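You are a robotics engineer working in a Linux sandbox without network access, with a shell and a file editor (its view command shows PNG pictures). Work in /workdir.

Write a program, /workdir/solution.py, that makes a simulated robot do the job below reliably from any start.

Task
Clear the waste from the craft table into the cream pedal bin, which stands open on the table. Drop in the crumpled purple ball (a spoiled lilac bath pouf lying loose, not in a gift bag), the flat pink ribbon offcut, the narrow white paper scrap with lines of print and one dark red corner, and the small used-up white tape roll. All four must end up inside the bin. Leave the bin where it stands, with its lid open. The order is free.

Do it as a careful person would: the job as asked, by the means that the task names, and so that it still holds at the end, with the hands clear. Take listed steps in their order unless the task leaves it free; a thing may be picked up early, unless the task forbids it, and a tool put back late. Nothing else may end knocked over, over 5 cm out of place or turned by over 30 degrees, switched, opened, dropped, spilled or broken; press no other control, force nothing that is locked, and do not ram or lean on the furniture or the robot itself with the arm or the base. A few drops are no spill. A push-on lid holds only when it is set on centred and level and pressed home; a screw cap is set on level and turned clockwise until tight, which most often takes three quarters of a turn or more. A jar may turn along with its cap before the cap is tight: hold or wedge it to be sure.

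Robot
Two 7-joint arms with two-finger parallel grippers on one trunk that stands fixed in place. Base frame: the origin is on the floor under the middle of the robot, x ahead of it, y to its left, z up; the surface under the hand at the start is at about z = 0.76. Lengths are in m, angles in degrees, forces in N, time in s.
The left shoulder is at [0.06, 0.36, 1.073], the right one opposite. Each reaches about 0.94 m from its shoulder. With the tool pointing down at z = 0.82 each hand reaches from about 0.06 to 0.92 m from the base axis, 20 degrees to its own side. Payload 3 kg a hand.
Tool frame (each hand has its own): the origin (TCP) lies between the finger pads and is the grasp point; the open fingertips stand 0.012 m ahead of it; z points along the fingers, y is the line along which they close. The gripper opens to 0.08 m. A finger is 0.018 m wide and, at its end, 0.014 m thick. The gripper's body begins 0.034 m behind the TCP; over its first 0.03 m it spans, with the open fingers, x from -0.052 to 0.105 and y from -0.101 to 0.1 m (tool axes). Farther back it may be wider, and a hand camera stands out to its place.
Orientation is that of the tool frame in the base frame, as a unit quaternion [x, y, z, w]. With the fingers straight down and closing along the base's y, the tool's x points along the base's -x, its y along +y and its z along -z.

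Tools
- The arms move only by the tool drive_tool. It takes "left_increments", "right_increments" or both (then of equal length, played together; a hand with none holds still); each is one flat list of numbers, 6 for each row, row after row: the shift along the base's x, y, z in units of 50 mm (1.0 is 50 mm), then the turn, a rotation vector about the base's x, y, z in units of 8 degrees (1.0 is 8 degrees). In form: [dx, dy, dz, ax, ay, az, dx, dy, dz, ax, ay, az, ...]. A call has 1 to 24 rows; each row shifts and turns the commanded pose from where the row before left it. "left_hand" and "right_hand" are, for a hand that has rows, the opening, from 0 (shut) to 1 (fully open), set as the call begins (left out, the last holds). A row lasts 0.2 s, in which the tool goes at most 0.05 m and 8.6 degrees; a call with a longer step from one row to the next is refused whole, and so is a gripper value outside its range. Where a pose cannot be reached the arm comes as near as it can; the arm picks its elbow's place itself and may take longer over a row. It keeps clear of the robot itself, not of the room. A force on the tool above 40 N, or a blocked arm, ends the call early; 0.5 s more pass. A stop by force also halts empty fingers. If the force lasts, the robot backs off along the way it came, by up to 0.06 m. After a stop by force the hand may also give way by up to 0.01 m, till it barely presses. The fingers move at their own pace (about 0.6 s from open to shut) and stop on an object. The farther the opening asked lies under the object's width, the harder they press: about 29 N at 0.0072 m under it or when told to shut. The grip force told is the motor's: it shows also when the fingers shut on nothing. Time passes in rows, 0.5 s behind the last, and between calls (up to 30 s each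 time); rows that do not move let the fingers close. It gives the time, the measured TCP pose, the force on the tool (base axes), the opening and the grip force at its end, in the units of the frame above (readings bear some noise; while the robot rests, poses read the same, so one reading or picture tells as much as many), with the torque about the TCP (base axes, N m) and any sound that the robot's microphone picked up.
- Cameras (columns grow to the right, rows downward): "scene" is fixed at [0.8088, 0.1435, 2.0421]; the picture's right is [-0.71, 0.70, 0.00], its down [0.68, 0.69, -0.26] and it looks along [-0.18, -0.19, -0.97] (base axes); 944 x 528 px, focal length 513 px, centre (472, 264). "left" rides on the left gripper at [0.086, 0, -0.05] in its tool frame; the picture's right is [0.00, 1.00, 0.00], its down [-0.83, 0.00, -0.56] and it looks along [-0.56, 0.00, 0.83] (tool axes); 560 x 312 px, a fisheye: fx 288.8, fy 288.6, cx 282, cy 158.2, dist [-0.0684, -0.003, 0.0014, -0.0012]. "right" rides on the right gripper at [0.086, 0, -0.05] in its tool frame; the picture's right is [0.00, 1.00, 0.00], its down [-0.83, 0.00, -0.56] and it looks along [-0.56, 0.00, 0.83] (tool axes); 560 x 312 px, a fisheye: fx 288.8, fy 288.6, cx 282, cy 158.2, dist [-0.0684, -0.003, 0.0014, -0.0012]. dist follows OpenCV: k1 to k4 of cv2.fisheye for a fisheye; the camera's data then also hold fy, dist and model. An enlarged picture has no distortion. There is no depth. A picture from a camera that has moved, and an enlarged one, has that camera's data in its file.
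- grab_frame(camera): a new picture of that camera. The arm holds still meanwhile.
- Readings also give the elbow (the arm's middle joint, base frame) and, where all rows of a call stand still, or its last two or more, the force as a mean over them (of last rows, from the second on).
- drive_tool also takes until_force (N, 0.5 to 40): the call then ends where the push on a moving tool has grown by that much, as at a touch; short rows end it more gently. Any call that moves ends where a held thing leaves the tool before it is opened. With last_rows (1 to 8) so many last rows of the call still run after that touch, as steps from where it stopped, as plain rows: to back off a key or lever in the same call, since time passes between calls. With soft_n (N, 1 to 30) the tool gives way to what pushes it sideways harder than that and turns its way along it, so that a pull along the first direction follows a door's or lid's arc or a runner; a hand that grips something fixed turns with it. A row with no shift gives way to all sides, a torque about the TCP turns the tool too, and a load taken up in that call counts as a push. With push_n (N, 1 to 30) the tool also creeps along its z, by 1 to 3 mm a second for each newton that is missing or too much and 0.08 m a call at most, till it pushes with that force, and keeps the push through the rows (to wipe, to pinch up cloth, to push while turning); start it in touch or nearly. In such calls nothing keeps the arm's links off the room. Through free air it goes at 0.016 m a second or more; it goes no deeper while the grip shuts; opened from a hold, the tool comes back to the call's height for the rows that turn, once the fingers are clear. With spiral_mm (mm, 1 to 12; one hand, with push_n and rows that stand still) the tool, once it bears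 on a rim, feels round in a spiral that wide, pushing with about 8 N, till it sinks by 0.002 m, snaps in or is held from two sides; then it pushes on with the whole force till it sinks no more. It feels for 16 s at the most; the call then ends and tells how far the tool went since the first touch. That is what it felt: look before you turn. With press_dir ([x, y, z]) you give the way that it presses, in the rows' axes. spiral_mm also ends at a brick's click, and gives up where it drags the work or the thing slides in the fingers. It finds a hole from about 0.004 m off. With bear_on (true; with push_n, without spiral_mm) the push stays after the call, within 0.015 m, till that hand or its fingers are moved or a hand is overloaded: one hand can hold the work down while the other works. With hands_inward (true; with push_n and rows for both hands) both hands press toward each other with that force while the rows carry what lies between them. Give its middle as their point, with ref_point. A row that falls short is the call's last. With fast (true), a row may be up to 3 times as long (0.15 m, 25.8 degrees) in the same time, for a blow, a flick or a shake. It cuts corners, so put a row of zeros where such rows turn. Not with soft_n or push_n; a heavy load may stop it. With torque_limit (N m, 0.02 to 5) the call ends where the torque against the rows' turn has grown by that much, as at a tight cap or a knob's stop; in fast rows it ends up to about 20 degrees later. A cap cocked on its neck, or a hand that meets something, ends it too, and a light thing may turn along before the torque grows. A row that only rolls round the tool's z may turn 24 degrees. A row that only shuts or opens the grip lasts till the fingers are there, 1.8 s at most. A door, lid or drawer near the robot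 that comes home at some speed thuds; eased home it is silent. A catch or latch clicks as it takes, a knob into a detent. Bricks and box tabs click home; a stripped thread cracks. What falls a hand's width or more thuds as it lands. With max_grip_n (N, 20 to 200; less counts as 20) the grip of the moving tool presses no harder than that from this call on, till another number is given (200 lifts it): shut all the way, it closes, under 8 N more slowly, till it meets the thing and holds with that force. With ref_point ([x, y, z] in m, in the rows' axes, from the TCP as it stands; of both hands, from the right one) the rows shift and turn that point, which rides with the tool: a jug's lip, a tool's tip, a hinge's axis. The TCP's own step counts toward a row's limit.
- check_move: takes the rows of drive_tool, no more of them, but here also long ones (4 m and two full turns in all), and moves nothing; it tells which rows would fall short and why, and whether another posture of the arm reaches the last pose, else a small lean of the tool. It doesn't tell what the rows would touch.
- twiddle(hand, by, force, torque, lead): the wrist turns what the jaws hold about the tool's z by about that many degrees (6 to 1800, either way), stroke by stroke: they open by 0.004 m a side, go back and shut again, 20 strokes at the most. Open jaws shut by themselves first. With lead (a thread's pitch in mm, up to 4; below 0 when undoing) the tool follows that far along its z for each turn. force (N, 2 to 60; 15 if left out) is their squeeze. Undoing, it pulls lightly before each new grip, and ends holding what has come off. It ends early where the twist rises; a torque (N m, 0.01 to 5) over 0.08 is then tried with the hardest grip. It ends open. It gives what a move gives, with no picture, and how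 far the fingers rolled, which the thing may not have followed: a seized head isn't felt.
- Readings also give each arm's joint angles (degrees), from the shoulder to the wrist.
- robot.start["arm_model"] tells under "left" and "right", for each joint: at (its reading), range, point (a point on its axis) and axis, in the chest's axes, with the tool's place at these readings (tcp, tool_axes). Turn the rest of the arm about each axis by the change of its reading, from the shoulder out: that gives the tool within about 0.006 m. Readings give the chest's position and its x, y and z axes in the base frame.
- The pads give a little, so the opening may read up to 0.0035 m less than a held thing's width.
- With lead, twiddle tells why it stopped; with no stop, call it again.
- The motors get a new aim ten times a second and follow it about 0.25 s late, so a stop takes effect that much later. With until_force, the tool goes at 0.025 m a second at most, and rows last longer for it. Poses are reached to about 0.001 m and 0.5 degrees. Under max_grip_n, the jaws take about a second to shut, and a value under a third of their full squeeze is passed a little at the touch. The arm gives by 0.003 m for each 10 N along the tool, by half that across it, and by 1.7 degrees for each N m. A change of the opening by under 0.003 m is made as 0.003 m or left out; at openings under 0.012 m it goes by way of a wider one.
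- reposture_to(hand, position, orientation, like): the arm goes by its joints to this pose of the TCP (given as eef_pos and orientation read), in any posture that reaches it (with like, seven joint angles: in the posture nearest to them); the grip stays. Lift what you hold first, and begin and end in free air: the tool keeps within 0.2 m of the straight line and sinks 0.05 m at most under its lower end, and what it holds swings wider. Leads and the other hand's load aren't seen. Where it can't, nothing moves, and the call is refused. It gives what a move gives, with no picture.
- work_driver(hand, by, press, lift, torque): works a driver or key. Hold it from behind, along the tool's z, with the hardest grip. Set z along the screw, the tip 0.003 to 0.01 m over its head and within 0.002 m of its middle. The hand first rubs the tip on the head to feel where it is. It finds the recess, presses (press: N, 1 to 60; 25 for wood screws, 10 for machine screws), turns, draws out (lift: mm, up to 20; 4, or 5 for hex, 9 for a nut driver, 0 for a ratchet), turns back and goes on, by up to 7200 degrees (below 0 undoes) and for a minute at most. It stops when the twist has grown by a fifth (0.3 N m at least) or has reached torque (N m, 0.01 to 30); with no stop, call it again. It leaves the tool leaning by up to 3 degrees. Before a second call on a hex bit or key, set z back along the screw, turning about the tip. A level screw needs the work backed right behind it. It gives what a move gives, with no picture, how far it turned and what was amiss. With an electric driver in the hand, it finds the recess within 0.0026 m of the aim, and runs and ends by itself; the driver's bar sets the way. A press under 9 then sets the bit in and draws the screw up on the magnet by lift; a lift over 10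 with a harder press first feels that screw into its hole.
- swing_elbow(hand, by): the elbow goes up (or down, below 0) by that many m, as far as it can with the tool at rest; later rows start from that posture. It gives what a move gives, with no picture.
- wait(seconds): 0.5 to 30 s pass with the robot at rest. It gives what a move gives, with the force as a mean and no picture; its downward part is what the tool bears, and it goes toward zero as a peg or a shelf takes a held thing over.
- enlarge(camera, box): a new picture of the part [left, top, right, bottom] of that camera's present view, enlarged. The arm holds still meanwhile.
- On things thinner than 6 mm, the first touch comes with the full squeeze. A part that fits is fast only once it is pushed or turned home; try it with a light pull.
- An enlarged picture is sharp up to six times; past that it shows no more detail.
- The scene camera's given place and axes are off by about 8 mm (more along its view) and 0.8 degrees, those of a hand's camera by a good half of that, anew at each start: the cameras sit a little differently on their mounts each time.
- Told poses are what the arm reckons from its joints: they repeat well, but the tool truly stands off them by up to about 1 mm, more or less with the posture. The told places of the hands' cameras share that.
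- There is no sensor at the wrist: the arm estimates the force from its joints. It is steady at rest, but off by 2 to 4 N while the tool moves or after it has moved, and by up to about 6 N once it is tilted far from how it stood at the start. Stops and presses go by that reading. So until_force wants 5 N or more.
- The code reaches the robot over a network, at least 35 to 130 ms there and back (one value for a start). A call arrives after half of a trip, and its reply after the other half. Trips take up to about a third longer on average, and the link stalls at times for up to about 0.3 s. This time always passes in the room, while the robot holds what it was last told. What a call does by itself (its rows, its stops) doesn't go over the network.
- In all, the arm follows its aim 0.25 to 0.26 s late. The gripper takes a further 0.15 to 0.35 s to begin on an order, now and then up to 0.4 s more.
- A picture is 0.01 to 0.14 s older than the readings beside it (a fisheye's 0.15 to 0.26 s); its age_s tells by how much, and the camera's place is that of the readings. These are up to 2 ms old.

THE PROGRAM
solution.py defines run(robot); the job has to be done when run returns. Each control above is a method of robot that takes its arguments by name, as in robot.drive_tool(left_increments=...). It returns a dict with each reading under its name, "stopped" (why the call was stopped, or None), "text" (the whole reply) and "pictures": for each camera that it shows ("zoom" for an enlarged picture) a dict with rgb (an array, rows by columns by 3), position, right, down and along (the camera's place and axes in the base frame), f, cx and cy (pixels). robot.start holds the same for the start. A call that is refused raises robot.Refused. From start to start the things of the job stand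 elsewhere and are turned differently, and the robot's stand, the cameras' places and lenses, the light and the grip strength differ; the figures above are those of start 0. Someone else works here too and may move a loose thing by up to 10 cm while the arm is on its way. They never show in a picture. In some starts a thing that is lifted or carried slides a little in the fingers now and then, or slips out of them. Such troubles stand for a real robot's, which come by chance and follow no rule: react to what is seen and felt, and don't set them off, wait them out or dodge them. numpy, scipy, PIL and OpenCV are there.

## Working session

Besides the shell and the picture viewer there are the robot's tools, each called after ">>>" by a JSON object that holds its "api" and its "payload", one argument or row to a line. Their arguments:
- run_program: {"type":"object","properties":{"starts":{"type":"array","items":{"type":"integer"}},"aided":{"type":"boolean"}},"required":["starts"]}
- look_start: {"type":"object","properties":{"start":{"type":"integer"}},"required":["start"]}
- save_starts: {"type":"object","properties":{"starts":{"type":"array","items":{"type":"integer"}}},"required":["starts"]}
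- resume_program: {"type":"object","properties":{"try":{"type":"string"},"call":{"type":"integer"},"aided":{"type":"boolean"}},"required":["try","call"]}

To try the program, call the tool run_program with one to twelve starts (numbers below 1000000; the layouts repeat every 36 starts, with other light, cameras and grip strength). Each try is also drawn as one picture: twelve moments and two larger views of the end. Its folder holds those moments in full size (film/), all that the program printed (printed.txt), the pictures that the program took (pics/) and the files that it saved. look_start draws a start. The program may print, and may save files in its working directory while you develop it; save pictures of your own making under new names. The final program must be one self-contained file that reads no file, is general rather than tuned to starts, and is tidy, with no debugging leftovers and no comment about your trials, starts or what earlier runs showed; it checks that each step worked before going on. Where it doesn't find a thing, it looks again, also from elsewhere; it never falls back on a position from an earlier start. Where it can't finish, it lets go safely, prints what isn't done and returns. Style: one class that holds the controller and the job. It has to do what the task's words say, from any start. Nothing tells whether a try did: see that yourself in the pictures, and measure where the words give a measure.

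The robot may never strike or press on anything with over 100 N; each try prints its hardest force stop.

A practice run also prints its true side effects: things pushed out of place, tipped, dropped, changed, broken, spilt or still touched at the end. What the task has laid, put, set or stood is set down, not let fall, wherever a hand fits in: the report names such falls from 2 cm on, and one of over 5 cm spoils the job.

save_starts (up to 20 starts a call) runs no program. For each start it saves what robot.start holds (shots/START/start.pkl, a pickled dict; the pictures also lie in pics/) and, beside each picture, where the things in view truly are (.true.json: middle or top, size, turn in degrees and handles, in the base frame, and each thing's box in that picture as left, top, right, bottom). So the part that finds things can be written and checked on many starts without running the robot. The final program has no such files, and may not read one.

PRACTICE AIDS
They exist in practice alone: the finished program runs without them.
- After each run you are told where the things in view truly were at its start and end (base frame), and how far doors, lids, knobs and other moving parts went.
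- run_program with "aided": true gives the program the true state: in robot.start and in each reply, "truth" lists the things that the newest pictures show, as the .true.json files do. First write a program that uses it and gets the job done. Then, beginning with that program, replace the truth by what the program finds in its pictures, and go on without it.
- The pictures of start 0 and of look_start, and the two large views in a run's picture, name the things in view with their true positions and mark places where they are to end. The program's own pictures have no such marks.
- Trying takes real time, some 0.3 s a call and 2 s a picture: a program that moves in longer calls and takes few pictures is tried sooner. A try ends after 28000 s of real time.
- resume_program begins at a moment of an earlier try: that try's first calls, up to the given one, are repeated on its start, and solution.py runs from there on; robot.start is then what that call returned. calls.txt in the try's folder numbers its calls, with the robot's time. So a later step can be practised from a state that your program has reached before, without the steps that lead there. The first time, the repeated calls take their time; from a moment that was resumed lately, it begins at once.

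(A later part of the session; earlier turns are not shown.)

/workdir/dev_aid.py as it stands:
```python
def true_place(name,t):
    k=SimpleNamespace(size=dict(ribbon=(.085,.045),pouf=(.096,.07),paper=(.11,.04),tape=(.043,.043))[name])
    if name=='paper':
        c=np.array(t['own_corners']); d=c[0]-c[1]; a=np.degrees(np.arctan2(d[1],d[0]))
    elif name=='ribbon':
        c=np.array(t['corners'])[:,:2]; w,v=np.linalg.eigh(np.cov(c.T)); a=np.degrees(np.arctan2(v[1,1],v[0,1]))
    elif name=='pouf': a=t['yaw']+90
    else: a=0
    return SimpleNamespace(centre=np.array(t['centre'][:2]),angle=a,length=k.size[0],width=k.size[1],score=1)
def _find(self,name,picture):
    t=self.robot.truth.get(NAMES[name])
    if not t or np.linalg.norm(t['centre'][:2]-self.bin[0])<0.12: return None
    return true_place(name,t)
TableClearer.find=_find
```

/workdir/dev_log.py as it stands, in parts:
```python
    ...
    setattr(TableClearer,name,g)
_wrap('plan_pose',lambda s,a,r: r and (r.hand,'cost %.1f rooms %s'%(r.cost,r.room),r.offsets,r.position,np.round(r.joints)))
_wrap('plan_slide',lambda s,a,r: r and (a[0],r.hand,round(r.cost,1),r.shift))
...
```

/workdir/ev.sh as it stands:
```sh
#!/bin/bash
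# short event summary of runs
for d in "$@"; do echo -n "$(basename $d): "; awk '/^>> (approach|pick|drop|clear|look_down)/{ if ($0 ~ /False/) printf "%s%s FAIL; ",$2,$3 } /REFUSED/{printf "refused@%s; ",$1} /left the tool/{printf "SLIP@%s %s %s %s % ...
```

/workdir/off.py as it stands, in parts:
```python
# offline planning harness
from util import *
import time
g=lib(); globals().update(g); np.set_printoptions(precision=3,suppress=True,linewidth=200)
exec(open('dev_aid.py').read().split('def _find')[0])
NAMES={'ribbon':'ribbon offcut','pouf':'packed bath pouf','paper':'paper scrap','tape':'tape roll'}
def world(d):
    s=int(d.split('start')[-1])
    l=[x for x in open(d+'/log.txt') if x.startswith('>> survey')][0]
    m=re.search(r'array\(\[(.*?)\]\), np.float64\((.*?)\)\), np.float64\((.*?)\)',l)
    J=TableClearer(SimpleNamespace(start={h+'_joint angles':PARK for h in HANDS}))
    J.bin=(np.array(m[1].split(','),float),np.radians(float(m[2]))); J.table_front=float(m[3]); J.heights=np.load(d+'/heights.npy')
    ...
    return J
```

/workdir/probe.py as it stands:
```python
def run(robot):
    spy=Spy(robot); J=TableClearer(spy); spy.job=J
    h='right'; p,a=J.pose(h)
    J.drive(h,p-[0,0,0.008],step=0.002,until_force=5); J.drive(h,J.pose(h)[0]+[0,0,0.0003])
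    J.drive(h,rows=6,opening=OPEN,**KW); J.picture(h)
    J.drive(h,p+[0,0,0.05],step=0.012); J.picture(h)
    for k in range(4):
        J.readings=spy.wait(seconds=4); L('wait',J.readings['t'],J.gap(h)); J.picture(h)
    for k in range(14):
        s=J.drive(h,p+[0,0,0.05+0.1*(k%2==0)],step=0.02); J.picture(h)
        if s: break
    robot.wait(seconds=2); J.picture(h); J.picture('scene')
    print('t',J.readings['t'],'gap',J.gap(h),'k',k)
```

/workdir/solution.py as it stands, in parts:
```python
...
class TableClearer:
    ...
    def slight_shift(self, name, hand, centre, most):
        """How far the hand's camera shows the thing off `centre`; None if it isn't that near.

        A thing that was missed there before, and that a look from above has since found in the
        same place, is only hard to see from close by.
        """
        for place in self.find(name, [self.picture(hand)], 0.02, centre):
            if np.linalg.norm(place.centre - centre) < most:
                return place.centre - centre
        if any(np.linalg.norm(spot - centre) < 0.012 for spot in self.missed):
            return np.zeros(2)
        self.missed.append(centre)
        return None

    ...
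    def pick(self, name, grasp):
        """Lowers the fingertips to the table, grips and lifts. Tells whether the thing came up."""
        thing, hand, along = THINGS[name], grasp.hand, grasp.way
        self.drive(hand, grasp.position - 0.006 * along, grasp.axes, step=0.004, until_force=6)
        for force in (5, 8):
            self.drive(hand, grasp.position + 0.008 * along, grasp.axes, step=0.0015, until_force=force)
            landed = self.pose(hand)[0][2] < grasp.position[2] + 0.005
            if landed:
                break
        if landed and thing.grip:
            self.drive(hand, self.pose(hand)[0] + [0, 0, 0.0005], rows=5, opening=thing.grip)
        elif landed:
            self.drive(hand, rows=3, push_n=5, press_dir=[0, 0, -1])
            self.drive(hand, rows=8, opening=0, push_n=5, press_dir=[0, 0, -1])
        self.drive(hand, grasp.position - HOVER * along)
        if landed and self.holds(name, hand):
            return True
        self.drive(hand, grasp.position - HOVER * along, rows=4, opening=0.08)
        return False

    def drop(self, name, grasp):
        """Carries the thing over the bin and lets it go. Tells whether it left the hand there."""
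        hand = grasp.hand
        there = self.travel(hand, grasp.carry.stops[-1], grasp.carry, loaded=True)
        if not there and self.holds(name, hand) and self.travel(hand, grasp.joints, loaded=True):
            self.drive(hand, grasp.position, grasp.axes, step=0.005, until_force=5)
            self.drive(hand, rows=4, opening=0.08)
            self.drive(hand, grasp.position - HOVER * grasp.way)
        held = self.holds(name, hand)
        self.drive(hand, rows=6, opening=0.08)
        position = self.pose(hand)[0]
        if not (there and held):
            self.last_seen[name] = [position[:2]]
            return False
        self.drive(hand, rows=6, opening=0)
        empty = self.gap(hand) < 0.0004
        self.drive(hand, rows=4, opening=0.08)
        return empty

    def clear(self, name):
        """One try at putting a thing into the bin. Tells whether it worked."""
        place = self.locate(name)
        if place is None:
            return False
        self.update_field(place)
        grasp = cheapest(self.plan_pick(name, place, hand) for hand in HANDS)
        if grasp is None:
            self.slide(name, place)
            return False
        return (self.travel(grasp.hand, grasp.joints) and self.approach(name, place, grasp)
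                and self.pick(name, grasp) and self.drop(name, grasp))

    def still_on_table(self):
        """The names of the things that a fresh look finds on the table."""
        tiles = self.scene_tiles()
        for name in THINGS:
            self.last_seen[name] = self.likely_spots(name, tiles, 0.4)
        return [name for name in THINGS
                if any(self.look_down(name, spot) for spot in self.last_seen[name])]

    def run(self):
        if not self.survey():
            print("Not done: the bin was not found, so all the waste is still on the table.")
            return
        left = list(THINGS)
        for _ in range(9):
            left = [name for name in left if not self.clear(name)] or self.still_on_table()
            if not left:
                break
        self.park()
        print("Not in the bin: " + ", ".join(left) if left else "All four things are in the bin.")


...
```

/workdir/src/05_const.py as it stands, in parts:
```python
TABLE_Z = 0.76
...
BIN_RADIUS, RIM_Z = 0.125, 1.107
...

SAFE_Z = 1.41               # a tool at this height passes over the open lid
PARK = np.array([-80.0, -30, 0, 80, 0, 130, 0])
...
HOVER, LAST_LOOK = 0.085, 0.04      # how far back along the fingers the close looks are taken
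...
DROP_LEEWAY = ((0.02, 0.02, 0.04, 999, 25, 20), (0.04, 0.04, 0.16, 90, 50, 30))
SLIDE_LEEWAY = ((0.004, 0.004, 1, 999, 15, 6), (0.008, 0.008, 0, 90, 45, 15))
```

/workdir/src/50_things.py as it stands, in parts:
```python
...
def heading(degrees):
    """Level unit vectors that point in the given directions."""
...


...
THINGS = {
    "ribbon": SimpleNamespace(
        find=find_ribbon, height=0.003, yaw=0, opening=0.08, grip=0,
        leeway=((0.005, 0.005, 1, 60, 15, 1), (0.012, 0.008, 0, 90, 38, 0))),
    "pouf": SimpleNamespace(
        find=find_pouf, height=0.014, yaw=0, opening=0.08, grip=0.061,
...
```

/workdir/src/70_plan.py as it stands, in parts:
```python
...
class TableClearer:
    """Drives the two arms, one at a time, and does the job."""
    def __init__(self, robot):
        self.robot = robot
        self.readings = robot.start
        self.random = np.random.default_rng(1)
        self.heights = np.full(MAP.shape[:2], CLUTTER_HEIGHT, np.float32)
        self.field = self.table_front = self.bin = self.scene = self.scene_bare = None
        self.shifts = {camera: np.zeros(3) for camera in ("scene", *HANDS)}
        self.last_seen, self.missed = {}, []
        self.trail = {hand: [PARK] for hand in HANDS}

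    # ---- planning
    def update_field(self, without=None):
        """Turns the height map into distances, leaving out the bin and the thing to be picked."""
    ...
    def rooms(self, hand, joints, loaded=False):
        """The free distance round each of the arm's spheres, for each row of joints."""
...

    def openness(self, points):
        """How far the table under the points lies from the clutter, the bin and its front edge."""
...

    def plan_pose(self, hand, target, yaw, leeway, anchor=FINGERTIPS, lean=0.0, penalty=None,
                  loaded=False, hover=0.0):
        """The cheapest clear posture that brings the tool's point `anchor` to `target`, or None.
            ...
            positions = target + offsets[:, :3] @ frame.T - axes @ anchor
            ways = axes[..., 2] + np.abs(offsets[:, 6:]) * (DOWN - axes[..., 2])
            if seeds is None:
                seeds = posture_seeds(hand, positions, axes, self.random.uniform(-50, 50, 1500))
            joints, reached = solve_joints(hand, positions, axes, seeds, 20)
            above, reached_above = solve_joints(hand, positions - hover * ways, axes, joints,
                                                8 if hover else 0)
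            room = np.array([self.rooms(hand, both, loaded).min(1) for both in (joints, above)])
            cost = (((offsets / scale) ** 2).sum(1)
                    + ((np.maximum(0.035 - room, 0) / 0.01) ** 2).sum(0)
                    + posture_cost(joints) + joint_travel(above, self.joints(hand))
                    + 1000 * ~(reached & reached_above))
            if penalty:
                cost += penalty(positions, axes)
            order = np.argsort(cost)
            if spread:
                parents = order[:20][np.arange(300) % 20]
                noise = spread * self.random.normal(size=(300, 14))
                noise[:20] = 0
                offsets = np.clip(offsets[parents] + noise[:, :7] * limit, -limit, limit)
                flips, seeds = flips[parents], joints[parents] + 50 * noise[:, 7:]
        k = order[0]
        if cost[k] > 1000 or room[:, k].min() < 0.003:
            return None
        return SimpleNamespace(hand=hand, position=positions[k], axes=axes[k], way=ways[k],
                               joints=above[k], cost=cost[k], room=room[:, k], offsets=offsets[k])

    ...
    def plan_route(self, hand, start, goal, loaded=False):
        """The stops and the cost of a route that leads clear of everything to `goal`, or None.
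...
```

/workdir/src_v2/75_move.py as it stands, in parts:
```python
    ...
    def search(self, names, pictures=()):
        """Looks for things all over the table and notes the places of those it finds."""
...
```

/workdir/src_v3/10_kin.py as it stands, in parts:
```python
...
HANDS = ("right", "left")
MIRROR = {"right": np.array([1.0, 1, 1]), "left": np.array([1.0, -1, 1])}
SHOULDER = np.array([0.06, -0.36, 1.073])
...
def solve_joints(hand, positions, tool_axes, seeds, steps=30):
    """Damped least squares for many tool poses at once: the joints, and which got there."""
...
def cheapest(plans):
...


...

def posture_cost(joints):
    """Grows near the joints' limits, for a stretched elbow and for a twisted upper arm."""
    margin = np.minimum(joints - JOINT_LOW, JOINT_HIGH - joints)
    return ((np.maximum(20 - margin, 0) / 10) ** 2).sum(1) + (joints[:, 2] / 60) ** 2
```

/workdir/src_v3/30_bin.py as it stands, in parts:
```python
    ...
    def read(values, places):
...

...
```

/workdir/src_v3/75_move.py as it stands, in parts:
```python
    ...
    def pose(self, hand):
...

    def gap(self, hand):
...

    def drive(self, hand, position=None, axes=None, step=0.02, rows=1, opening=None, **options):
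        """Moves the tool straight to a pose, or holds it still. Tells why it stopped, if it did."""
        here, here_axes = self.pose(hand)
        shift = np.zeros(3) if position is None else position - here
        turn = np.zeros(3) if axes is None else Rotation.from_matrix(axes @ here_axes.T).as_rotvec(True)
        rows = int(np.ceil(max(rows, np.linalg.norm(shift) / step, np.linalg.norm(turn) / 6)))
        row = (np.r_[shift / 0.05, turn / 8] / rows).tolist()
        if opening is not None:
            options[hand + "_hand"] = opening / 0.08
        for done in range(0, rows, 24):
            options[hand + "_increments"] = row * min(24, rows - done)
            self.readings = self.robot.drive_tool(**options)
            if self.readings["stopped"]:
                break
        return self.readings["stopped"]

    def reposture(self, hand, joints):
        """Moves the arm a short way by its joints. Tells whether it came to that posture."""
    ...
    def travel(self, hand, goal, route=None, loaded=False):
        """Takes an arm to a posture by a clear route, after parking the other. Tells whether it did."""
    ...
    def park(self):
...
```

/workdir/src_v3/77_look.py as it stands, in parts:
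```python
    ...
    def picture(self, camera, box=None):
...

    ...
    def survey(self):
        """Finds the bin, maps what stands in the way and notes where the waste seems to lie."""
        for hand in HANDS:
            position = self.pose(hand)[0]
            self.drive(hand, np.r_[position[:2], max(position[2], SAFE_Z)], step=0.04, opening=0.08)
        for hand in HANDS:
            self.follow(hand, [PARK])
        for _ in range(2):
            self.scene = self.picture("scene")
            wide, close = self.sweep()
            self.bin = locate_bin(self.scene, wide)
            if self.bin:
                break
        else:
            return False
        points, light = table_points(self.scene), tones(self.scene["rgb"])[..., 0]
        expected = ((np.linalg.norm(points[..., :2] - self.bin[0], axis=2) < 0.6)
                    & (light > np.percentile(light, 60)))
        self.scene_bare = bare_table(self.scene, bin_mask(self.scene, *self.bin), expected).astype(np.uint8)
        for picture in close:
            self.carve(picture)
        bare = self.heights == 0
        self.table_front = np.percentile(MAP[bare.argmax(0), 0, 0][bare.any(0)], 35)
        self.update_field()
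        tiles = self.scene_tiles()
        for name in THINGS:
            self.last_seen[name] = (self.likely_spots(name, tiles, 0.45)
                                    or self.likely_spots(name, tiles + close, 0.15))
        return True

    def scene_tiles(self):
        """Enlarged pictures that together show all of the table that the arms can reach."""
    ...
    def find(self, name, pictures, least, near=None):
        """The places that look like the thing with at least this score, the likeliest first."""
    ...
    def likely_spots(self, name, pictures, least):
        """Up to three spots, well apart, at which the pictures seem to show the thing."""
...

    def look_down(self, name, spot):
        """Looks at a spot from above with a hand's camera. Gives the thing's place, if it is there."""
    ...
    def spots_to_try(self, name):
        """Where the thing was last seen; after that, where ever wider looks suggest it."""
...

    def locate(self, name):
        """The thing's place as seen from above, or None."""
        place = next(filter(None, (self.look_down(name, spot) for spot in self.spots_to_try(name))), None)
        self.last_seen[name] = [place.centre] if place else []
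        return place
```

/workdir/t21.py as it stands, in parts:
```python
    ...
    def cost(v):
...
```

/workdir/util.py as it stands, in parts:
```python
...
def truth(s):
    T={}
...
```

>>> {"api": "run_program", "payload": {
  "starts": [14,10,3,19],
  "aided": true
}}

```text
start 14: the program ran to its end; ended at 501 s after 315 calls; force stops 1, the hardest at 40 N; side effects: none; picture: runs/020_start14/film.png
truly, at the start (base frame, m): packed bath pouf middle [0.652, -0.321, 0.772], turned 0.0 degrees; pedal bin middle [0.574, 0.019, 0.932], turned 129.0 degrees; paper scrap middle [0.833, -0.352, 0.761], its own corners [[0.879, -0.316, 0.76], [0.774, -0.35, 0.76], [0.786, -0.388, 0.76], [0.891, -0.354, 0.76]], 100% lying open; ribbon offcut middle [0.84, -0.217, 0.762]; tape roll middle [0.811, 0.246, 0.769], turned -50.0 degrees; pedal bin lid middle [0.459, -0.074, 1.234], turned to 94.0 degrees (shut 0.0, open 94.0)
truly, at the end (base frame, m): packed bath pouf middle [0.587, -0.058, 0.795], turned 106.0 degrees; pedal bin middle [0.574, 0.019, 0.932], turned 129.0 degrees; paper scrap middle [0.54, 0.102, 0.8], its own corners [[0.576, 0.091, 0.786], [0.527, 0.077, 0.832], [0.514, 0.115, 0.832], [0.564, 0.129, 0.784]], 59% lying open; ribbon offcut middle [0.573, -0.023, 0.796]; tape roll middle [0.577, 0.023, 0.793], turned -63.0 degrees
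truly, parts that move: pedal bin lid turns from 0 (shut) to 94 (open) degrees: 94 at the start, 94 to 94 on the way, 94 at the end; turntable plate turns from 0 (shut) to 360 (open) degrees: 0 at the start, 0 to 0 on the way, 0 at the end; pedal turns from 0 (shut) to 6 (open) degrees: -0 at the start, -0 to -0 on the way, -0 at the end
All four things are in the bin.

start 10: the program ran to its end; ended at 462 s after 288 calls; force stops 0; side effects: none; picture: runs/020_start10/film.png
truly, at the start (base frame, m): packed bath pouf middle [0.452, -0.021, 0.772], turned 0.0 degrees; pedal bin middle [0.379, 0.238, 0.932], turned 158.0 degrees; paper scrap middle [0.633, -0.052, 0.761], its own corners [[0.679, -0.016, 0.76], [0.574, -0.05, 0.76], [0.586, -0.088, 0.76], [0.691, -0.054, 0.76]], 100% lying open; ribbon offcut middle [0.64, 0.083, 0.762]; tape roll middle [0.538, 0.568, 0.769], turned -97.0 degrees; pedal bin lid middle [0.323, 0.101, 1.234], turned to 94.0 degrees (shut 0.0, open 94.0); empty gift bag back handle middle [0.415, -0.248, 1.007], turned -88.0 degrees; empty gift bag front handle middle [0.415, -0.281, 1.001], turned -90.0 degrees
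truly, at the end (base frame, m): packed bath pouf middle [0.441, 0.288, 0.796], turned 49.0 degrees; pedal bin middle [0.379, 0.238, 0.932], turned 158.0 degrees; paper scrap middle [0.406, 0.248, 0.794], its own corners [[0.365, 0.255, 0.784], [0.421, 0.209, 0.786], [0.446, 0.239, 0.784], [0.385, 0.289, 0.788]], 78% lying open; tape roll middle [0.369, 0.195, 0.806], turned -19.0 degrees
truly, parts that move: pedal bin lid turns from 0 (shut) to 94 (open) degrees: 94 at the start, 94 to 94 on the way, 94 at the end; spray button slides from 0 (shut) to 4 (open) mm: -0 at the start, -0 to -0 on the way, -0 at the end; pedal turns from 0 (shut) to 6 (open) degrees: -0 at the start, -0 to -0 on the way, -0 at the end; turntable plate turns from 0 (shut) to 360 (open) degrees: 0 at the start, 0 to 0 on the way, 0 at the end
All four things are in the bin.

start 3: the program ran to its end; ended at 509 s after 306 calls; force stops 0; side effects: none; picture: runs/020_start3/film.png
truly, at the start (base frame, m): packed bath pouf middle [0.552, -0.321, 0.772], turned 0.0 degrees; pedal bin middle [0.544, 0.004, 0.933], turned 4.0 degrees; paper scrap middle [0.733, -0.352, 0.761], its own corners [[0.779, -0.316, 0.76], [0.674, -0.35, 0.76], [0.686, -0.388, 0.76], [0.791, -0.354, 0.76]], 100% lying open; ribbon offcut middle [0.74, -0.217, 0.762]; tape roll middle [0.691, 0.224, 0.769], turned -145.0 degrees; pedal bin lid middle [0.534, 0.152, 1.234], turned to 94.0 degrees (shut 0.0, open 94.0); empty gift bag back handle middle [0.515, -0.548, 1.007], turned -88.0 degrees; empty gift bag front handle middle [0.515, -0.581, 1.001], turned -90.0 degrees
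truly, at the end (base frame, m): packed bath pouf middle [0.462, 0.004, 0.795], turned 180.0 degrees; pedal bin middle [0.544, 0.004, 0.933], turned 4.0 degrees; paper scrap middle [0.51, 0.075, 0.804], its own corners [[0.541, 0.061, 0.824], [0.496, 0.109, 0.824], [0.491, 0.107, 0.784], [0.538, 0.056, 0.784]], 29% lying open; tape roll middle [0.535, -0.005, 0.794], turned 90.0 degrees
truly, parts that move: pedal bin lid turns from 0 (shut) to 94 (open) degrees: 94 at the start, 94 to 94 on the way, 94 at the end; spray button slides from 0 (shut) to 4 (open) mm: -0 at the start, -0 to -0 on the way, -0 at the end; pedal turns from 0 (shut) to 6 (open) degrees: -0 at the start, -0 to -0 on the way, -0 at the end; turntable plate turns from 0 (shut) to 360 (open) degrees: 0 at the start, 0 to 0 on the way, 0 at the end
All four things are in the bin.

start 19: the program ran to its end; ended at 401 s after 253 calls; force stops 1, the hardest at 40 N; side effects: none; picture: runs/020_start19/film.png
truly, at the start (base frame, m): packed bath pouf middle [0.602, -0.271, 0.772], turned 0.0 degrees; pedal bin middle [0.503, 0.028, 0.932], turned 11.0 degrees; paper scrap middle [0.783, -0.302, 0.761], its own corners [[0.829, -0.266, 0.76], [0.724, -0.3, 0.76], [0.736, -0.338, 0.76], [0.841, -0.304, 0.76]], 100% lying open; ribbon offcut middle [0.79, -0.167, 0.762]; tape roll middle [0.794, 0.341, 0.769], turned 34.0 degrees; pedal bin lid middle [0.474, 0.173, 1.234], turned to 94.0 degrees (shut 0.0, open 94.0); empty gift bag back handle middle [0.565, -0.498, 1.007], turned -88.0 degrees; empty gift bag front handle middle [0.565, -0.531, 1.001], turned -90.0 degrees
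truly, at the end (base frame, m): packed bath pouf middle [0.57, 0.004, 0.795], turned -19.0 degrees; pedal bin middle [0.503, 0.028, 0.932], turned 11.0 degrees; paper scrap middle [0.52, 0.039, 0.797], its own corners [[0.527, 0.015, 0.829], [0.491, 0.022, 0.784], [0.494, 0.062, 0.784], [0.53, 0.055, 0.832]], 48% lying open; tape roll middle [0.5, 0.048, 0.795], turned -76.0 degrees
truly, parts that move: pedal bin lid turns from 0 (shut) to 94 (open) degrees: 94 at the start, 94 to 94 on the way, 94 at the end; spray button slides from 0 (shut) to 4 (open) mm: -0 at the start, -0 to -0 on the way, -0 at the end; turntable plate turns from 0 (shut) to 360 (open) degrees: 0 at the start, 0 to 0 on the way, 0 at the end; pedal turns from 0 (shut) to 6 (open) degrees: -0 at the start, -0 to -0 on the way, -0 at the end
All four things are in the bin.
```

```bash
cd /workdir && ./ev.sh runs/020_*; cat > t31.py <<'E'
import glob,re,sys
for d in sorted(glob.glob(sys.argv[1])):
    Ls=open(d+'/log.txt').read().split('\n')
    for i,l in enumerate(Ls):
        if l.startswith('>> SLID'):
            name=l.split()[2]; f=[x for x in Ls[i:] if x.startswith(">> find ('%s', 1, [("%name)]
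            pp=[x for x in Ls[:i] if x.startswith(">> plan_pose ('") ][-1]
            print(d[5:],l[8:],'now',f and re.search(r'array\((\[.*?\])\), (-?\d+), ([\d.]+)',f[0]).groups(), re.search(r'array\(\[(.*?)\]',pp)[1].split(',')[4:6])
            for x in Ls[i-4:i-2]: print('      ',re.sub(r'q \[.*?\] dq','',x)[:150])
E
python t31.py 'runs/020_*'; grep -h "passed its limit" runs/020_*/log.txt | cut -c1-250
```

```text
020_start10: clear('ribbon', FAIL; room0.003@79; room0.004@80; clear('pouf', FAIL; room-0.001@103; room-0.001@104; clear('paper', FAIL; clear('tape', FAIL; room0.010@223; room0.010@224; room0.009@225; room0.009@226; cpu 60
020_start14: room0.001@68; room0.001@69; clear('ribbon', FAIL; clear('pouf', FAIL; room0.005@107; room0.004@108; clear('paper', FAIL; clear('tape', FAIL; pick('ribbon', FAIL; clear('ribbon', FAIL; SLIP@239 [0.738 0.312 0.848] q; pick('tape', FAIL; clear('tape', FAIL; cpu 68
020_start19: clear('ribbon', FAIL; clear('pouf', FAIL; room0.003@110; room0.003@111; clear('paper', FAIL; clear('tape', FAIL; cpu 55
020_start3: clear('ribbon', FAIL; clear('pouf', FAIL; clear('paper', FAIL; clear('tape', FAIL; SLIP@182 [ 0.649 -0.281 0.963]; drop('pouf', FAIL; clear('pouf', FAIL; noroute; room0.011@266; SLIP@268 [ 0.657 -0.258 0.858]; pick('pouf', FAIL; clear('pouf', FAIL; cpu 73
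020_start10 ribbon [0.641 0.08 ] aim [array([0.641, 0.08 ])] now ('[0.64 , 0.081]', '146', '1.0') ['   6.309', '  -9.376']
       >> plan_pose ('right', 'cost 2.4 rooms [0.033 0.035]', array([-0.   , -0.001,  0.   , 26.965, 12.665,  1.029, -0.476]), array([0.638, 0.078, 0.775]), 
       >> plan_slide None
020_start10 pouf [ 0.453 -0.017] aim [array([0.547, 0.017])] now ('[0.453, 0.033]', '87', '1.0') [' -11.295', ' -14.789']
       77 drive r t102.2 [ 0.453 -0.019  0.796]   F [-1.5 -0.4 -2.5] gap 0.0 room 0.072 {'until_force': 5} stopped in row 12 (right hand): the force on the t
       78 drive r t106.7 [0.547 0.016 0.796]   F [-1.9 -2.1  7.7] gap 0.0 room 0.036 {'push_n': 6}  
020_start10 paper [ 0.635 -0.057] aim [array([ 0.537, -0.04 ])] now ('[ 0.634, -0.051]', '16', '1.0') ['  27.933', '  -1.19 ']
       101 drive r t141.2 [ 0.627 -0.051  0.783]   F [-0.1 -1.7 -0.8] gap 0.0 room 0.012 {'until_force': 5} stopped in row 12 (right hand): the force on the 
       102 drive r t145.8 [ 0.53  -0.033  0.78 ]   F [ 3.8 -1.1  4.8] gap 0.0 room 0.022 {'push_n': 6}  
020_start10 tape [0.537 0.566] aim [array([0.461, 0.63 ])] now ('[0.461, 0.627]', '0', '1.0') ['  0.137', '  0.096']
       126 drive l t189.6 [0.538 0.566 0.773]   F [ 0.7 -0.6  1.2] gap 0.0 room 0.054 {'until_force': 5} stopped in row 20 (left hand): the force on the tool
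       127 drive l t194.2 [0.461 0.63  0.772]   F [ 2.7 -3.3  4.1] gap 0.0 room 0.053 {'push_n': 6}  
020_start14 ribbon [ 0.843 -0.219] aim [array([ 0.744, -0.237])] now ('[ 0.745, -0.24 ]', '144', '1.0') ['  2.95 ', '  1.005']
       66 drive r t79.3 [ 0.842 -0.221  0.774]   F [-2.3 -2.1 -0.1] gap 0.0 room 0.039 {'until_force': 5} stopped in row 16 (right hand): the force on the to
       67 drive r t83.9 [ 0.745 -0.238  0.774]   F [-0.7  0.4  5. ] gap 0.0 room 0.031 {'push_n': 6}  
020_start14 pouf [ 0.656 -0.326] aim [array([ 0.733, -0.262])] now ('[ 0.683, -0.305]', '93', '1.0') [' -44.875', '   1.81 ']
       79 drive r t103.4 [ 0.657 -0.326  0.795]   F [-0.7  1.  -0.2] gap 0.0 room 0.062 {'until_force': 5} stopped in row 12 (right hand): the force on the t
       80 drive r t106.0 [ 0.686 -0.3    0.795]   F [-3.1  0.9  0.4] gap 0.0101 room 0.045 {'push_n': 6} stopped in row 10 (right hand): the force on the too
020_start14 paper [ 0.827 -0.35 ] aim [array([ 0.74, -0.3 ])] now ('[ 0.747, -0.308]', '21', '1.0') ['  25.469', '   0.062']
       105 drive r t144.6 [ 0.823 -0.343  0.776]   F [-3.7  0.4  0.4] gap 0.0 room 0.016 {'until_force': 5} stopped in row 14 (right hand): the force on the 
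       106 drive r t149.2 [ 0.739 -0.292  0.775]   F [-1.4 -0.5  5.5] gap 0.0 room 0.019 {'push_n': 6}  
020_start14 tape [0.812 0.245] aim [array([0.736, 0.309])] now ('[0.738, 0.311]', '0', '1.0') ['   6.491', '  -1.76 ']
       127 drive l t190.1 [0.812 0.245 0.774]   F [-1.4  0.   1.9] gap 0.0 room 0.025 {'until_force': 5} stopped in row 21 (left hand): the force on the tool
       128 drive l t194.9 [0.737 0.311 0.774]   F [ 0.6 -1.9  6.5] gap 0.0 room 0.049 {'push_n': 6}  
020_start19 ribbon [ 0.793 -0.159] aim [array([ 0.699, -0.193])] now ('[ 0.721, -0.182]', '150', '1.0') [' -0.396', ' -0.034']
       71 drive r t87.5 [ 0.794 -0.159  0.793]   F [ 1.  -0.2 -1.1] gap 0.0 room 0.035 {'until_force': 5} stopped in row 9 (right hand): the force on the too
       72 drive r t92.2 [ 0.701 -0.192  0.773]   F [3.  0.2 7.2] gap 0.0 room 0.020 {'push_n': 6}  
020_start19 pouf [ 0.597 -0.269] aim [array([ 0.615, -0.367])] now ('[ 0.624, -0.369]', '86', '1.0') ['  20.307', '   2.462']
       85 drive r t115.3 [ 0.597 -0.27   0.796]   F [ 0.9  2.6 -1.1] gap 0.0 room 0.046 {'until_force': 5} stopped in row 13 (right hand): the force on the t
       86 drive r t119.8 [ 0.616 -0.368  0.795]   F [0.9 1.6 4.8] gap 0.0 room 0.015 {'push_n': 6}  
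020_start19 paper [ 0.785 -0.302] aim [array([ 0.691, -0.268])] now ('[ 0.692, -0.271]', '16', '1.0') ['  25.191', '  -4.984']
       108 drive r t153.0 [ 0.782 -0.295  0.777]   F [-0.9 -0.2  1.7] gap 0.0 room 0.017 {'until_force': 5} stopped in row 14 (right hand): the force on the 
       109 drive r t157.5 [ 0.688 -0.261  0.776]   F [ 0.5 -1.8  5.5] gap 0.0 room 0.020 {'push_n': 6}  
020_start19 tape [0.794 0.338] aim [array([0.729, 0.415])] now ('[0.759, 0.382]', '0', '1.0') [' -3.677', ' -0.179']
       127 drive l t190.4 [0.795 0.339 0.79 ]   F [ 0.3 -0.3  1.1] gap 0.0 room 0.048 {'until_force': 5} stopped in row 16 (left hand): the force on the tool
       128 drive l t193.6 [0.757 0.384 0.774]   F [-0.9 -0.1  1.2] gap 0.0 room 0.054 {'push_n': 6} stopped in row 14 (left hand): the force on the tool pass
020_start3 ribbon [ 0.747 -0.213] aim [array([ 0.67 , -0.277])] now ('[ 0.661, -0.256]', '90', '1.0') ['  -7.103', '   0.79 ']
       73 drive r t96.2 [ 0.748 -0.215  0.774]   F [ 1.  -0.7  2. ] gap 0.0 room 0.032 {'until_force': 5} stopped in row 16 (right hand): the force on the to
       74 drive r t100.8 [ 0.672 -0.279  0.774]   F [2.1 0.6 6.7] gap 0.0 room 0.026 {'push_n': 6}  
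020_start3 pouf [ 0.549 -0.318] aim [array([ 0.462, -0.368])] now ('[ 0.468, -0.372]', '87', '1.0') [' -14.356', '   2.472']
       87 drive r t123.4 [ 0.55  -0.319  0.796]   F [0.  1.4 1.6] gap 0.0 room 0.050 {'until_force': 5} stopped in row 13 (right hand): the force on the tool
       88 drive r t128.1 [ 0.465 -0.368  0.796]   F [3.  2.2 3.8] gap 0.0 room 0.021 {'push_n': 6}  
020_start3 paper [ 0.739 -0.355] aim [array([ 0.645, -0.321])] now ('[ 0.644, -0.323]', '18', '1.0') ['  27.134', '  -2.962']
       109 drive r t161.9 [ 0.733 -0.348  0.776]   F [-0.9 -0.8  2. ] gap 0.0 room 0.013 {'until_force': 5} stopped in row 13 (right hand): the force on the 
       110 drive r t166.6 [ 0.639 -0.314  0.776]   F [2.8 0.4 5.2] gap 0.0 room 0.017 {'push_n': 6}  
020_start3 tape [0.691 0.22 ] aim [array([0.615, 0.285])] now ('[0.617, 0.282]', '0', '1.0') ['  14.678', '   0.484']
       130 drive l t205.6 [0.69  0.221 0.79 ]   F [ 0.5 -0.3  1.8] gap 0.0 room 0.035 {'until_force': 5} stopped in row 17 (left hand): the force on the tool
       131 drive l t210.4 [0.614 0.286 0.789]   F [ 0.3 -0.6  4.7] gap 0.0 room 0.052 {'push_n': 6}  
80 drive r t106.0 [ 0.686 -0.3    0.795] q [ -4  38   9 108  -7  36  72] dq  F [-3.1  0.9  0.4] gap 0.0101 room 0.045 {'push_n': 6} stopped in row 10 (right hand): the force on the tool passed its limit at 40 N (the readings are from after the stop);
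128 drive l t193.6 [0.757 0.384 0.774] q [-8 50  6 87 -2 44 57] dq  F [-0.9 -0.1  1.2] gap 0.0 room 0.054 {'push_n': 6} stopped in row 14 (left hand): the force on the tool passed its limit at 40 N (the readings are from after the stop); the commande
```

```bash
cd /workdir && cat > t32.py <<'E'
from off import *
import sys
for d in sorted(sum((glob.glob('runs/%s_*'%r) for r in sys.argv[1].split(',')),[])):
    T=truth(int(d.split('start')[-1])); Ls=open(d+'/log.txt').read().split('\n'); out=[]
    for n,v in NAMES.items():
        for i,l in enumerate(Ls):
            if l.startswith(">> pick ('%s'"%n) or l.startswith(">> SLID "+n): break
            if l.startswith(">> find ('%s', 1, [("%n) and v in T:
                m=re.search(r'array\(\[(.*?)\]\), (-?\d+), ([\d.]+)',l); e=np.linalg.norm(np.array(m[1].split(','),float)-T[v]['centre'][:2])
                if float(m[3])>.5 and e>.02: out.append((n,i,round(e,3)))
    if out: print(d,out)
E
python t32.py 016,017,018,019,020; grep -il "moved\b" runs/*/calls.txt runs/*/printed.txt 2>/dev/null | head
```

```text
runs/018_start20 [('tape', 486, np.float64(0.092)), ('tape', 499, np.float64(0.093)), ('tape', 504, np.float64(0.092))]
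```

```bash
cd /workdir && grep -n "tape\|INJECT" runs/018_start20/log.txt | cut -c1-230 | sed -n 1,22p
```

```text
59:>> find ('tape', 7, [(array([0.615, 0.354]), 0, 1.0)])
60:>> survey ((array([0.461, 0.035]), np.float64(59.00000000000001)), np.float64(0.34750000000000025), {'ribbon': [array([ 0.716, -0.24 ])], 'pouf': [array([ 0.529, -0.345])], 'paper': [array([ 0.707, -0.377])], 'tape': [array([0.
96:>> INJECT ribbon [ 0.738 -0.205  0.892] tilt 1 front 0.35 bin [0.461 0.035] landed ([0.726, -0.185, 0.766], 'tilt', None, 'off', array([-0.012,  0.02 ]))
145:>> INJECT pouf [ 0.563 -0.331  0.879] tilt 1 front 0.35 bin [0.461 0.035] landed ([0.486, -0.364, 0.771], 'tilt', 86, 'off', array([-0.077, -0.033]))
200:>> INJECT paper [ 0.718 -0.243  1.026] tilt 6 front 0.35 bin [0.461 0.035] landed ([0.745, -0.221, 0.771], 'tilt', None, 'off', array([0.027, 0.022]))
225:>> find ('tape', 1, [(array([0.636, 0.379]), 0, 1.0)])
226:>> look_down ('tape', array([0.615, 0.354]), True)
235:>> find ('tape', 1, [(array([0.635, 0.376]), 0, 0.97), (array([0.86 , 0.431]), 0, 0.18), (array([0.78 , 0.388]), 0, 0.15), (array([0.621, 0.528]), 0, 0.15)])
236:>> slight_shift ('tape', array([-0.001, -0.002]))
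240:>> find ('tape', 1, [(array([0.606, 0.458]), 0, 0.21), (array([0.744, 0.373]), 0, 0.15), (array([0.616, 0.489]), 0, 0.02)])
241:>> slight_shift ('tape', None)
243:>> approach ('tape', False)
244:>> clear ('tape', False)
341:>> INJECT pouf [ 0.603 -0.267  1.022] tilt 2 front 0.35 bin [0.461 0.035] landed ([0.673, -0.255, 0.771], 'tilt', 86, 'off', array([0.07 , 0.012]))
487:>> find ('tape', 1, [(array([0.547, 0.365]), 0, 1.0)])
488:>> look_down ('tape', array([0.636, 0.379]), True)
500:>> find ('tape', 1, [(array([0.546, 0.365]), 0, 0.87), (array([0.574, 0.515]), 0, 0.17), (array([0.694, 0.335]), 0, 0.13), (array([0.364, 0.449]), 0, 0.03)])
501:>> slight_shift ('tape', array([-0.001,  0.   ]))
505:>> find ('tape', 1, [(array([0.547, 0.366]), 0, 0.76), (array([0.621, 0.326]), 0, 0.38), (array([0.538, 0.45 ]), 0, 0.22), (array([0.557, 0.48 ]), 0, 0.04)])
506:>> slight_shift ('tape', array([0.001, 0.001]))
507:>> approach ('tape', True)
512:>> pick ('tape', True)
```

```bash
cd /workdir && cat > src/80_job.py <<'E'

    # ---- the job
    def plan_pick(self, name, place, hand):
        """A grasp with the route from it to where the hand lets go over the bin, or None."""
        thing = THINGS[name]
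        grasp = self.plan_pose(hand, np.r_[place.centre, TABLE_Z + 0.002], place.angle + thing.yaw,
                               thing.leeway, hover=HOVER)
        mouth = np.r_[self.bin[0], RIM_Z + 0.01]
        release = grasp and self.plan_pose(hand, mouth, 0, DROP_LEEWAY, loaded=True)
        carry = release and self.plan_route(hand, grasp.joints, release.joints, loaded=True)
        if not carry:
            return None
        grasp.carry, grasp.cost = carry, grasp.cost + release.cost + carry.cost
        return grasp

    def plan_slide(self, name, place, hand):
        """A touch on top of the thing with a shift that brings it to more open table, or None."""
        top = np.r_[place.centre, TABLE_Z + THINGS[name].height]
        touch = self.plan_pose(hand, top, 0, SLIDE_LEEWAY, hover=HOVER)
        if touch is None:
            return None
        shifts = 0.1 * np.c_[heading(np.arange(0, 360, 10)), np.zeros(36)]
        reach = np.linalg.norm((top + shifts) * MIRROR[hand] - SHOULDER, axis=1)
        costs = 100 * (np.maximum(reach - 0.75, 0)
                       - self.openness(top + shifts) - self.openness(top + shifts / 2))
        axes, joints = np.tile(touch.axes, (36, 1, 1)), np.tile(touch.joints, (36, 1))
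        for step in (*np.linspace(shifts / 4, shifts, 4), shifts - HOVER * touch.way):
            joints, reached = solve_joints(hand, touch.position + step, axes, joints)
            room = self.rooms(hand, joints).min(1)
            costs += np.where(reached & (room > LEAST_ROOM), crowding(room), np.inf)
        touch.shift, touch.cost = shifts[costs.argmin()], touch.cost + costs.min()
        return touch if np.isfinite(touch.cost) else None

    def slight_shift(self, name, hand, centre, most):
        """How far the hand's camera shows the thing off `centre`; None if it isn't that near.

        A thing that was missed there before, and that a look from above has since found in the
        same place, is only hard to see from close by.
        """
        for place in self.find(name, [self.picture(hand)], 0.02, centre):
            if np.linalg.norm(place.centre - centre) < most:
                return place.centre - centre
        if any(np.linalg.norm(spot - centre) < 0.012 for spot in self.missed):
            return np.zeros(2)
        self.missed.append(centre)
        return None

    def approach(self, name, place, plan, opening):
        """Brings the fingers to just over a thing and aims them. Tells whether it's still there."""
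        hand = plan.hand
        if not self.travel(hand, plan.joints):
            return False
        shift = self.slight_shift(name, hand, place.centre, 0.018)
        if shift is None:
            return False
        plan.position[:2] += shift
        self.drive(hand, plan.position - HOVER * plan.way, plan.axes, opening=opening)
        stopped = self.drive(hand, plan.position - LAST_LOOK * plan.way, plan.axes, step=0.012)
        if not stopped and self.slight_shift(name, hand, place.centre + shift, 0.01) is not None:
            return True
        self.drive(hand, plan.position - HOVER * plan.way, opening=OPEN)
        return False

    def slide(self, name, place):
        """Moves a thing that can't be gripped where it lies, by a light press of shut fingers."""
        touch = cheapest(self.plan_slide(name, place, hand) for hand in HANDS)
        if not (touch and self.approach(name, place, touch, OPEN)):
            return
        hand = touch.hand
        self.drive(hand, rows=5, opening=0)
        self.drive(hand, touch.position + 0.02 * touch.way, touch.axes, step=0.003, until_force=5)
        self.drive(hand, rows=6, **PRESS)
        self.drive(hand, self.pose(hand)[0] + touch.shift, step=0.005, **PRESS)
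        self.drive(hand, self.pose(hand)[0] - HOVER * touch.way)
        self.drive(hand, rows=4, opening=OPEN)
        self.last_seen[name] = [place.centre + touch.shift[:2]]

    def holds(self, name, hand):
        return self.gap(hand) > THINGS[name].grip * 1.02 + SHUT

    def pick(self, name, grasp):
        """Lowers the fingertips to the table, grips and lifts. Tells whether the thing came up."""
        thing, hand, way = THINGS[name], grasp.hand, grasp.way
        self.drive(hand, grasp.position - 0.006 * way, grasp.axes, step=0.004, until_force=6)
        for force in (5, 8):
            self.drive(hand, grasp.position + 0.008 * way, grasp.axes, step=0.0015,
                       until_force=force)
            landed = self.pose(hand)[0][2] < grasp.position[2] + 0.005
            if landed:
                break
        if landed and thing.grip:
            self.drive(hand, self.pose(hand)[0] + [0, 0, 0.0005], rows=5, opening=thing.grip)
        elif landed:        # a flat thing is pinched up from the table
            self.drive(hand, rows=3, **PRESS)
            self.drive(hand, rows=8, opening=0, **PRESS)
        self.drive(hand, grasp.position - HOVER * way)
        if landed and self.holds(name, hand):
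            return True
        self.drive(hand, grasp.position - HOVER * way, rows=4, opening=OPEN)
        return False

    def drop(self, name, grasp):
        """Carries the thing over the bin and lets it go. Tells whether it left the hand there.

        If the hand can't get there, the thing is set down where it came from.
        """
        hand = grasp.hand
        there = self.travel(hand, grasp.carry.stops[-1], grasp.carry, loaded=True)
        if not there and self.holds(name, hand) and self.travel(hand, grasp.joints, loaded=True):
            self.drive(hand, grasp.position, grasp.axes, step=0.005, until_force=5)
            self.drive(hand, rows=4, opening=OPEN)
            self.drive(hand, grasp.position - HOVER * grasp.way)
        held = self.holds(name, hand)
        self.drive(hand, rows=6, opening=OPEN)
        if not (there and held):
            self.last_seen[name] = [self.pose(hand)[0][:2]]
            return False
        self.drive(hand, rows=6, opening=0)
        empty = self.gap(hand) < SHUT
        self.drive(hand, rows=4, opening=OPEN)
        return empty

    def clear(self, name):
        """One try at putting a thing into the bin. Tells whether it worked."""
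        place = self.locate(name)
        if place is None:
            return False
        self.update_field(place)
        grasp = cheapest(self.plan_pick(name, place, hand) for hand in HANDS)
        if grasp is None:
            self.slide(name, place)
            return False
        return (self.approach(name, place, grasp, THINGS[name].opening)
                and self.pick(name, grasp) and self.drop(name, grasp))

    def still_on_table(self):
        """The names of the things that a fresh look finds on the table."""
        tiles = self.scene_tiles()
        for name in THINGS:
            self.last_seen[name] = self.likely_spots(name, tiles, 0.4)
        return [name for name in THINGS
                if any(self.look_down(name, spot) for spot in self.last_seen[name])]

    def run(self):
        if not self.survey():
            print("Not done: the bin was not found, so all the waste is still on the table.")
            return
        left = list(THINGS)
        for _ in range(MOST_ROUNDS):
            left = [name for name in left if not self.clear(name)] or self.still_on_table()
            if all(self.vain_searches[name] >= MOST_SEARCHES for name in left):
                break
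        self.park()
        for name in left:
            why = "can't be found" if self.vain_searches[name] else "is still on the table"
            print(f"Not done: the {name} {why}.")
        if not left:
            print("All four things were dropped into the bin, and none is seen on the table.")


def run(robot):
    TableClearer(robot).run()
E
python - <<'E'
def sub(f,a,b):
    s=open(f).read(); assert s.count(a)==1,(f,a,s.count(a)); open(f,'w').write(s.replace(a,b))
sub('src/05_const.py','SAFE_Z = 1.41 ','''MOST_ROUNDS, MOST_SEARCHES = 12, 3
OPEN, SHUT = 0.08, 0.0004   # the fingers' widest gap, and the most that it reads with nothing held
PRESS = {"push_n": 5, "press_dir": [0, 0, -1]}
LEAST_ROOM = 0.003          # between the arm's spheres and anything else
SAFE_Z = 1.41 ''')
sub('src/10_kin.py','def posture_cost(joints):','''def crowding(room):
    return (np.maximum(0.035 - room, 0) / 0.01) ** 2


def posture_cost(joints):''')
sub('src/70_plan.py','''            cost = (((offsets / scale) ** 2).sum(1)
                    + ((np.maximum(0.035 - room, 0) / 0.01) ** 2).sum(0)
''','''            cost = (((offsets / scale) ** 2).sum(1) + crowding(room).sum(0)
''')
sub('src/70_plan.py','room[:, k].min() < 0.003','room[:, k].min() < LEAST_ROOM')
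sub('src/70_plan.py',', cost=cost[k], room=room[:, k], offsets=offsets[k])',', cost=cost[k])')
sub('src/70_plan.py','''        self.last_seen, self.missed = {}, []
''','''        self.last_seen, self.missed = {}, []
        self.vain_searches = dict.fromkeys(THINGS, 0)
''')
sub('src/75_move.py','''            self.readings = self.robot.drive_tool(**options)
''','''            try:
                self.readings = self.robot.drive_tool(**options)
            except self.robot.Refused:
                return True
''')
sub('src/75_move.py','''        return self.readings["stopped"]

''','''        return bool(self.readings["stopped"])

''')
sub('src/75_move.py','Tells why it stopped, if it did.','Tells whether it was stopped.')
sub('src/75_move.py','opening / 0.08','opening / OPEN')
sub('src/77_look.py','step=0.04, opening=0.08','step=0.04, opening=OPEN')
sub('src/77_look.py','''        place = next(filter(None, (self.look_down(name, spot) for spot in self.spots_to_try(name))), None)
        self.last_seen[name] = [place.centre] if place else []
        return place
''','''        for spot in self.spots_to_try(name):
            place = self.look_down(name, spot)
            if place:
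                self.last_seen[name], self.vain_searches[name] = [place.centre], 0
                return place
        self.last_seen[name] = []
        self.vain_searches[name] += 1
        return None
''')
s=open('src/50_things.py').read(); open('src/50_things.py','w').write(s.replace('opening=0.08','opening=OPEN'))
sub('dev_log.py',"""(r.hand,'cost %.1f rooms %s'%(r.cost,r.room),r.offsets,r.position""","""(r.hand,'cost %.1f tilt %.0f'%(r.cost,np.degrees(np.arccos(-r.axes[2,2]))),r.position""")
E
cat src/*.py | awk 'length>100{print NR": "length": "$0}'
```

```text
343: 102:     shell = np.dstack([depth + 0 * turn, radius * np.cos(turn), radius * np.sin(turn)]).reshape(-1, 3)
349: 113:     """For each degree of azimuth, how well the open lid fits: a plain bright shape with a dark handle on top."""
371: 102:         grip = np.stack(project(picture, lid_middle(centre, azimuth) + handle @ lid_axes(azimuth)), 1)
397: 101:     return meets_drum(picture["position"], rays, *body) | meets_drum(picture["position"], rays, *lid)
529: 102:     """The mask's patches of an area (m2) in the given range, each with its place and surroundings."""
551: 105:     return SimpleNamespace(centre=axes @ (low + high) / 2, length=(high - low)[0], width=(high - low)[1],
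556: 101:     """Patches that are redder and bluer than the table, by these weights, and how they stand out."""
625: 101:         printed, blank = (np.median(read_plan(plan, plan.rough, middles[:, None] + spots @ turns), 1)
651: 105:             (np.median(ring - hole), 0.15, 0.4, 1.3, 2), (np.median(far - ring), -0.35, -0.19, 0.2, 0.6),
703: 102:         room = np.minimum(bin_distance(centres, *self.bin) - 0.008, field_values(self.field, centres))
704: 103:         room[:, :FINGERS.start] = np.minimum(room, centres[..., 2] - TABLE_Z + 0.01)[:, :FINGERS.start]
767: 102:             rate += beside_bin * 10 * height * (1 + 2 * clutter + 3 * edge + 30 * (1 + axes[:, 2, 2]))
801: 101:         """Makes a chain of postures shorter and roomier, and checks it closely. None if it fails."""
806: 104:                 nearby = np.clip(nearby + self.random.normal(0, spread, (24, 7)), JOINT_LOW, JOINT_HIGH)
830: 104:             sides = [nodes[self.random.choice(len(nodes), 300, p=side / side.sum())] for side in lonely]
834: 102:             rates = self.posture_rates(hand, stones, nodes[:2], loaded) * self.random.random(600) ** 4
854: 104:         turn = np.zeros(3) if axes is None else Rotation.from_matrix(axes @ here_axes.T).as_rotvec(True)
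892: 104:         """Takes an arm to a posture by a clear route, after parking the other. Tells whether it did."""
915: 102:             picture = self.robot.enlarge(camera=camera, box=[int(v) for v in box])["pictures"]["zoom"]
958: 108:         self.scene_bare = bare_table(self.scene, bin_mask(self.scene, *self.bin), expected).astype(np.uint8)
976: 106:                   & (np.hypot(points[..., 0] - SHOULDER[0], np.abs(points[..., 1]) + SHOULDER[1]) < 0.95))
995: 105:         return sorted((place for place in places if place.score > least), key=lambda place: -place.score)
1006: 103:         """Looks at a spot from above with a hand's camera. Gives the thing's place, if it is there."""
1014: 101:         views = [self.plan_pose(hand, target, 0, LOOK_LEEWAY, anchor, -34, hidden) for hand in HANDS]
```

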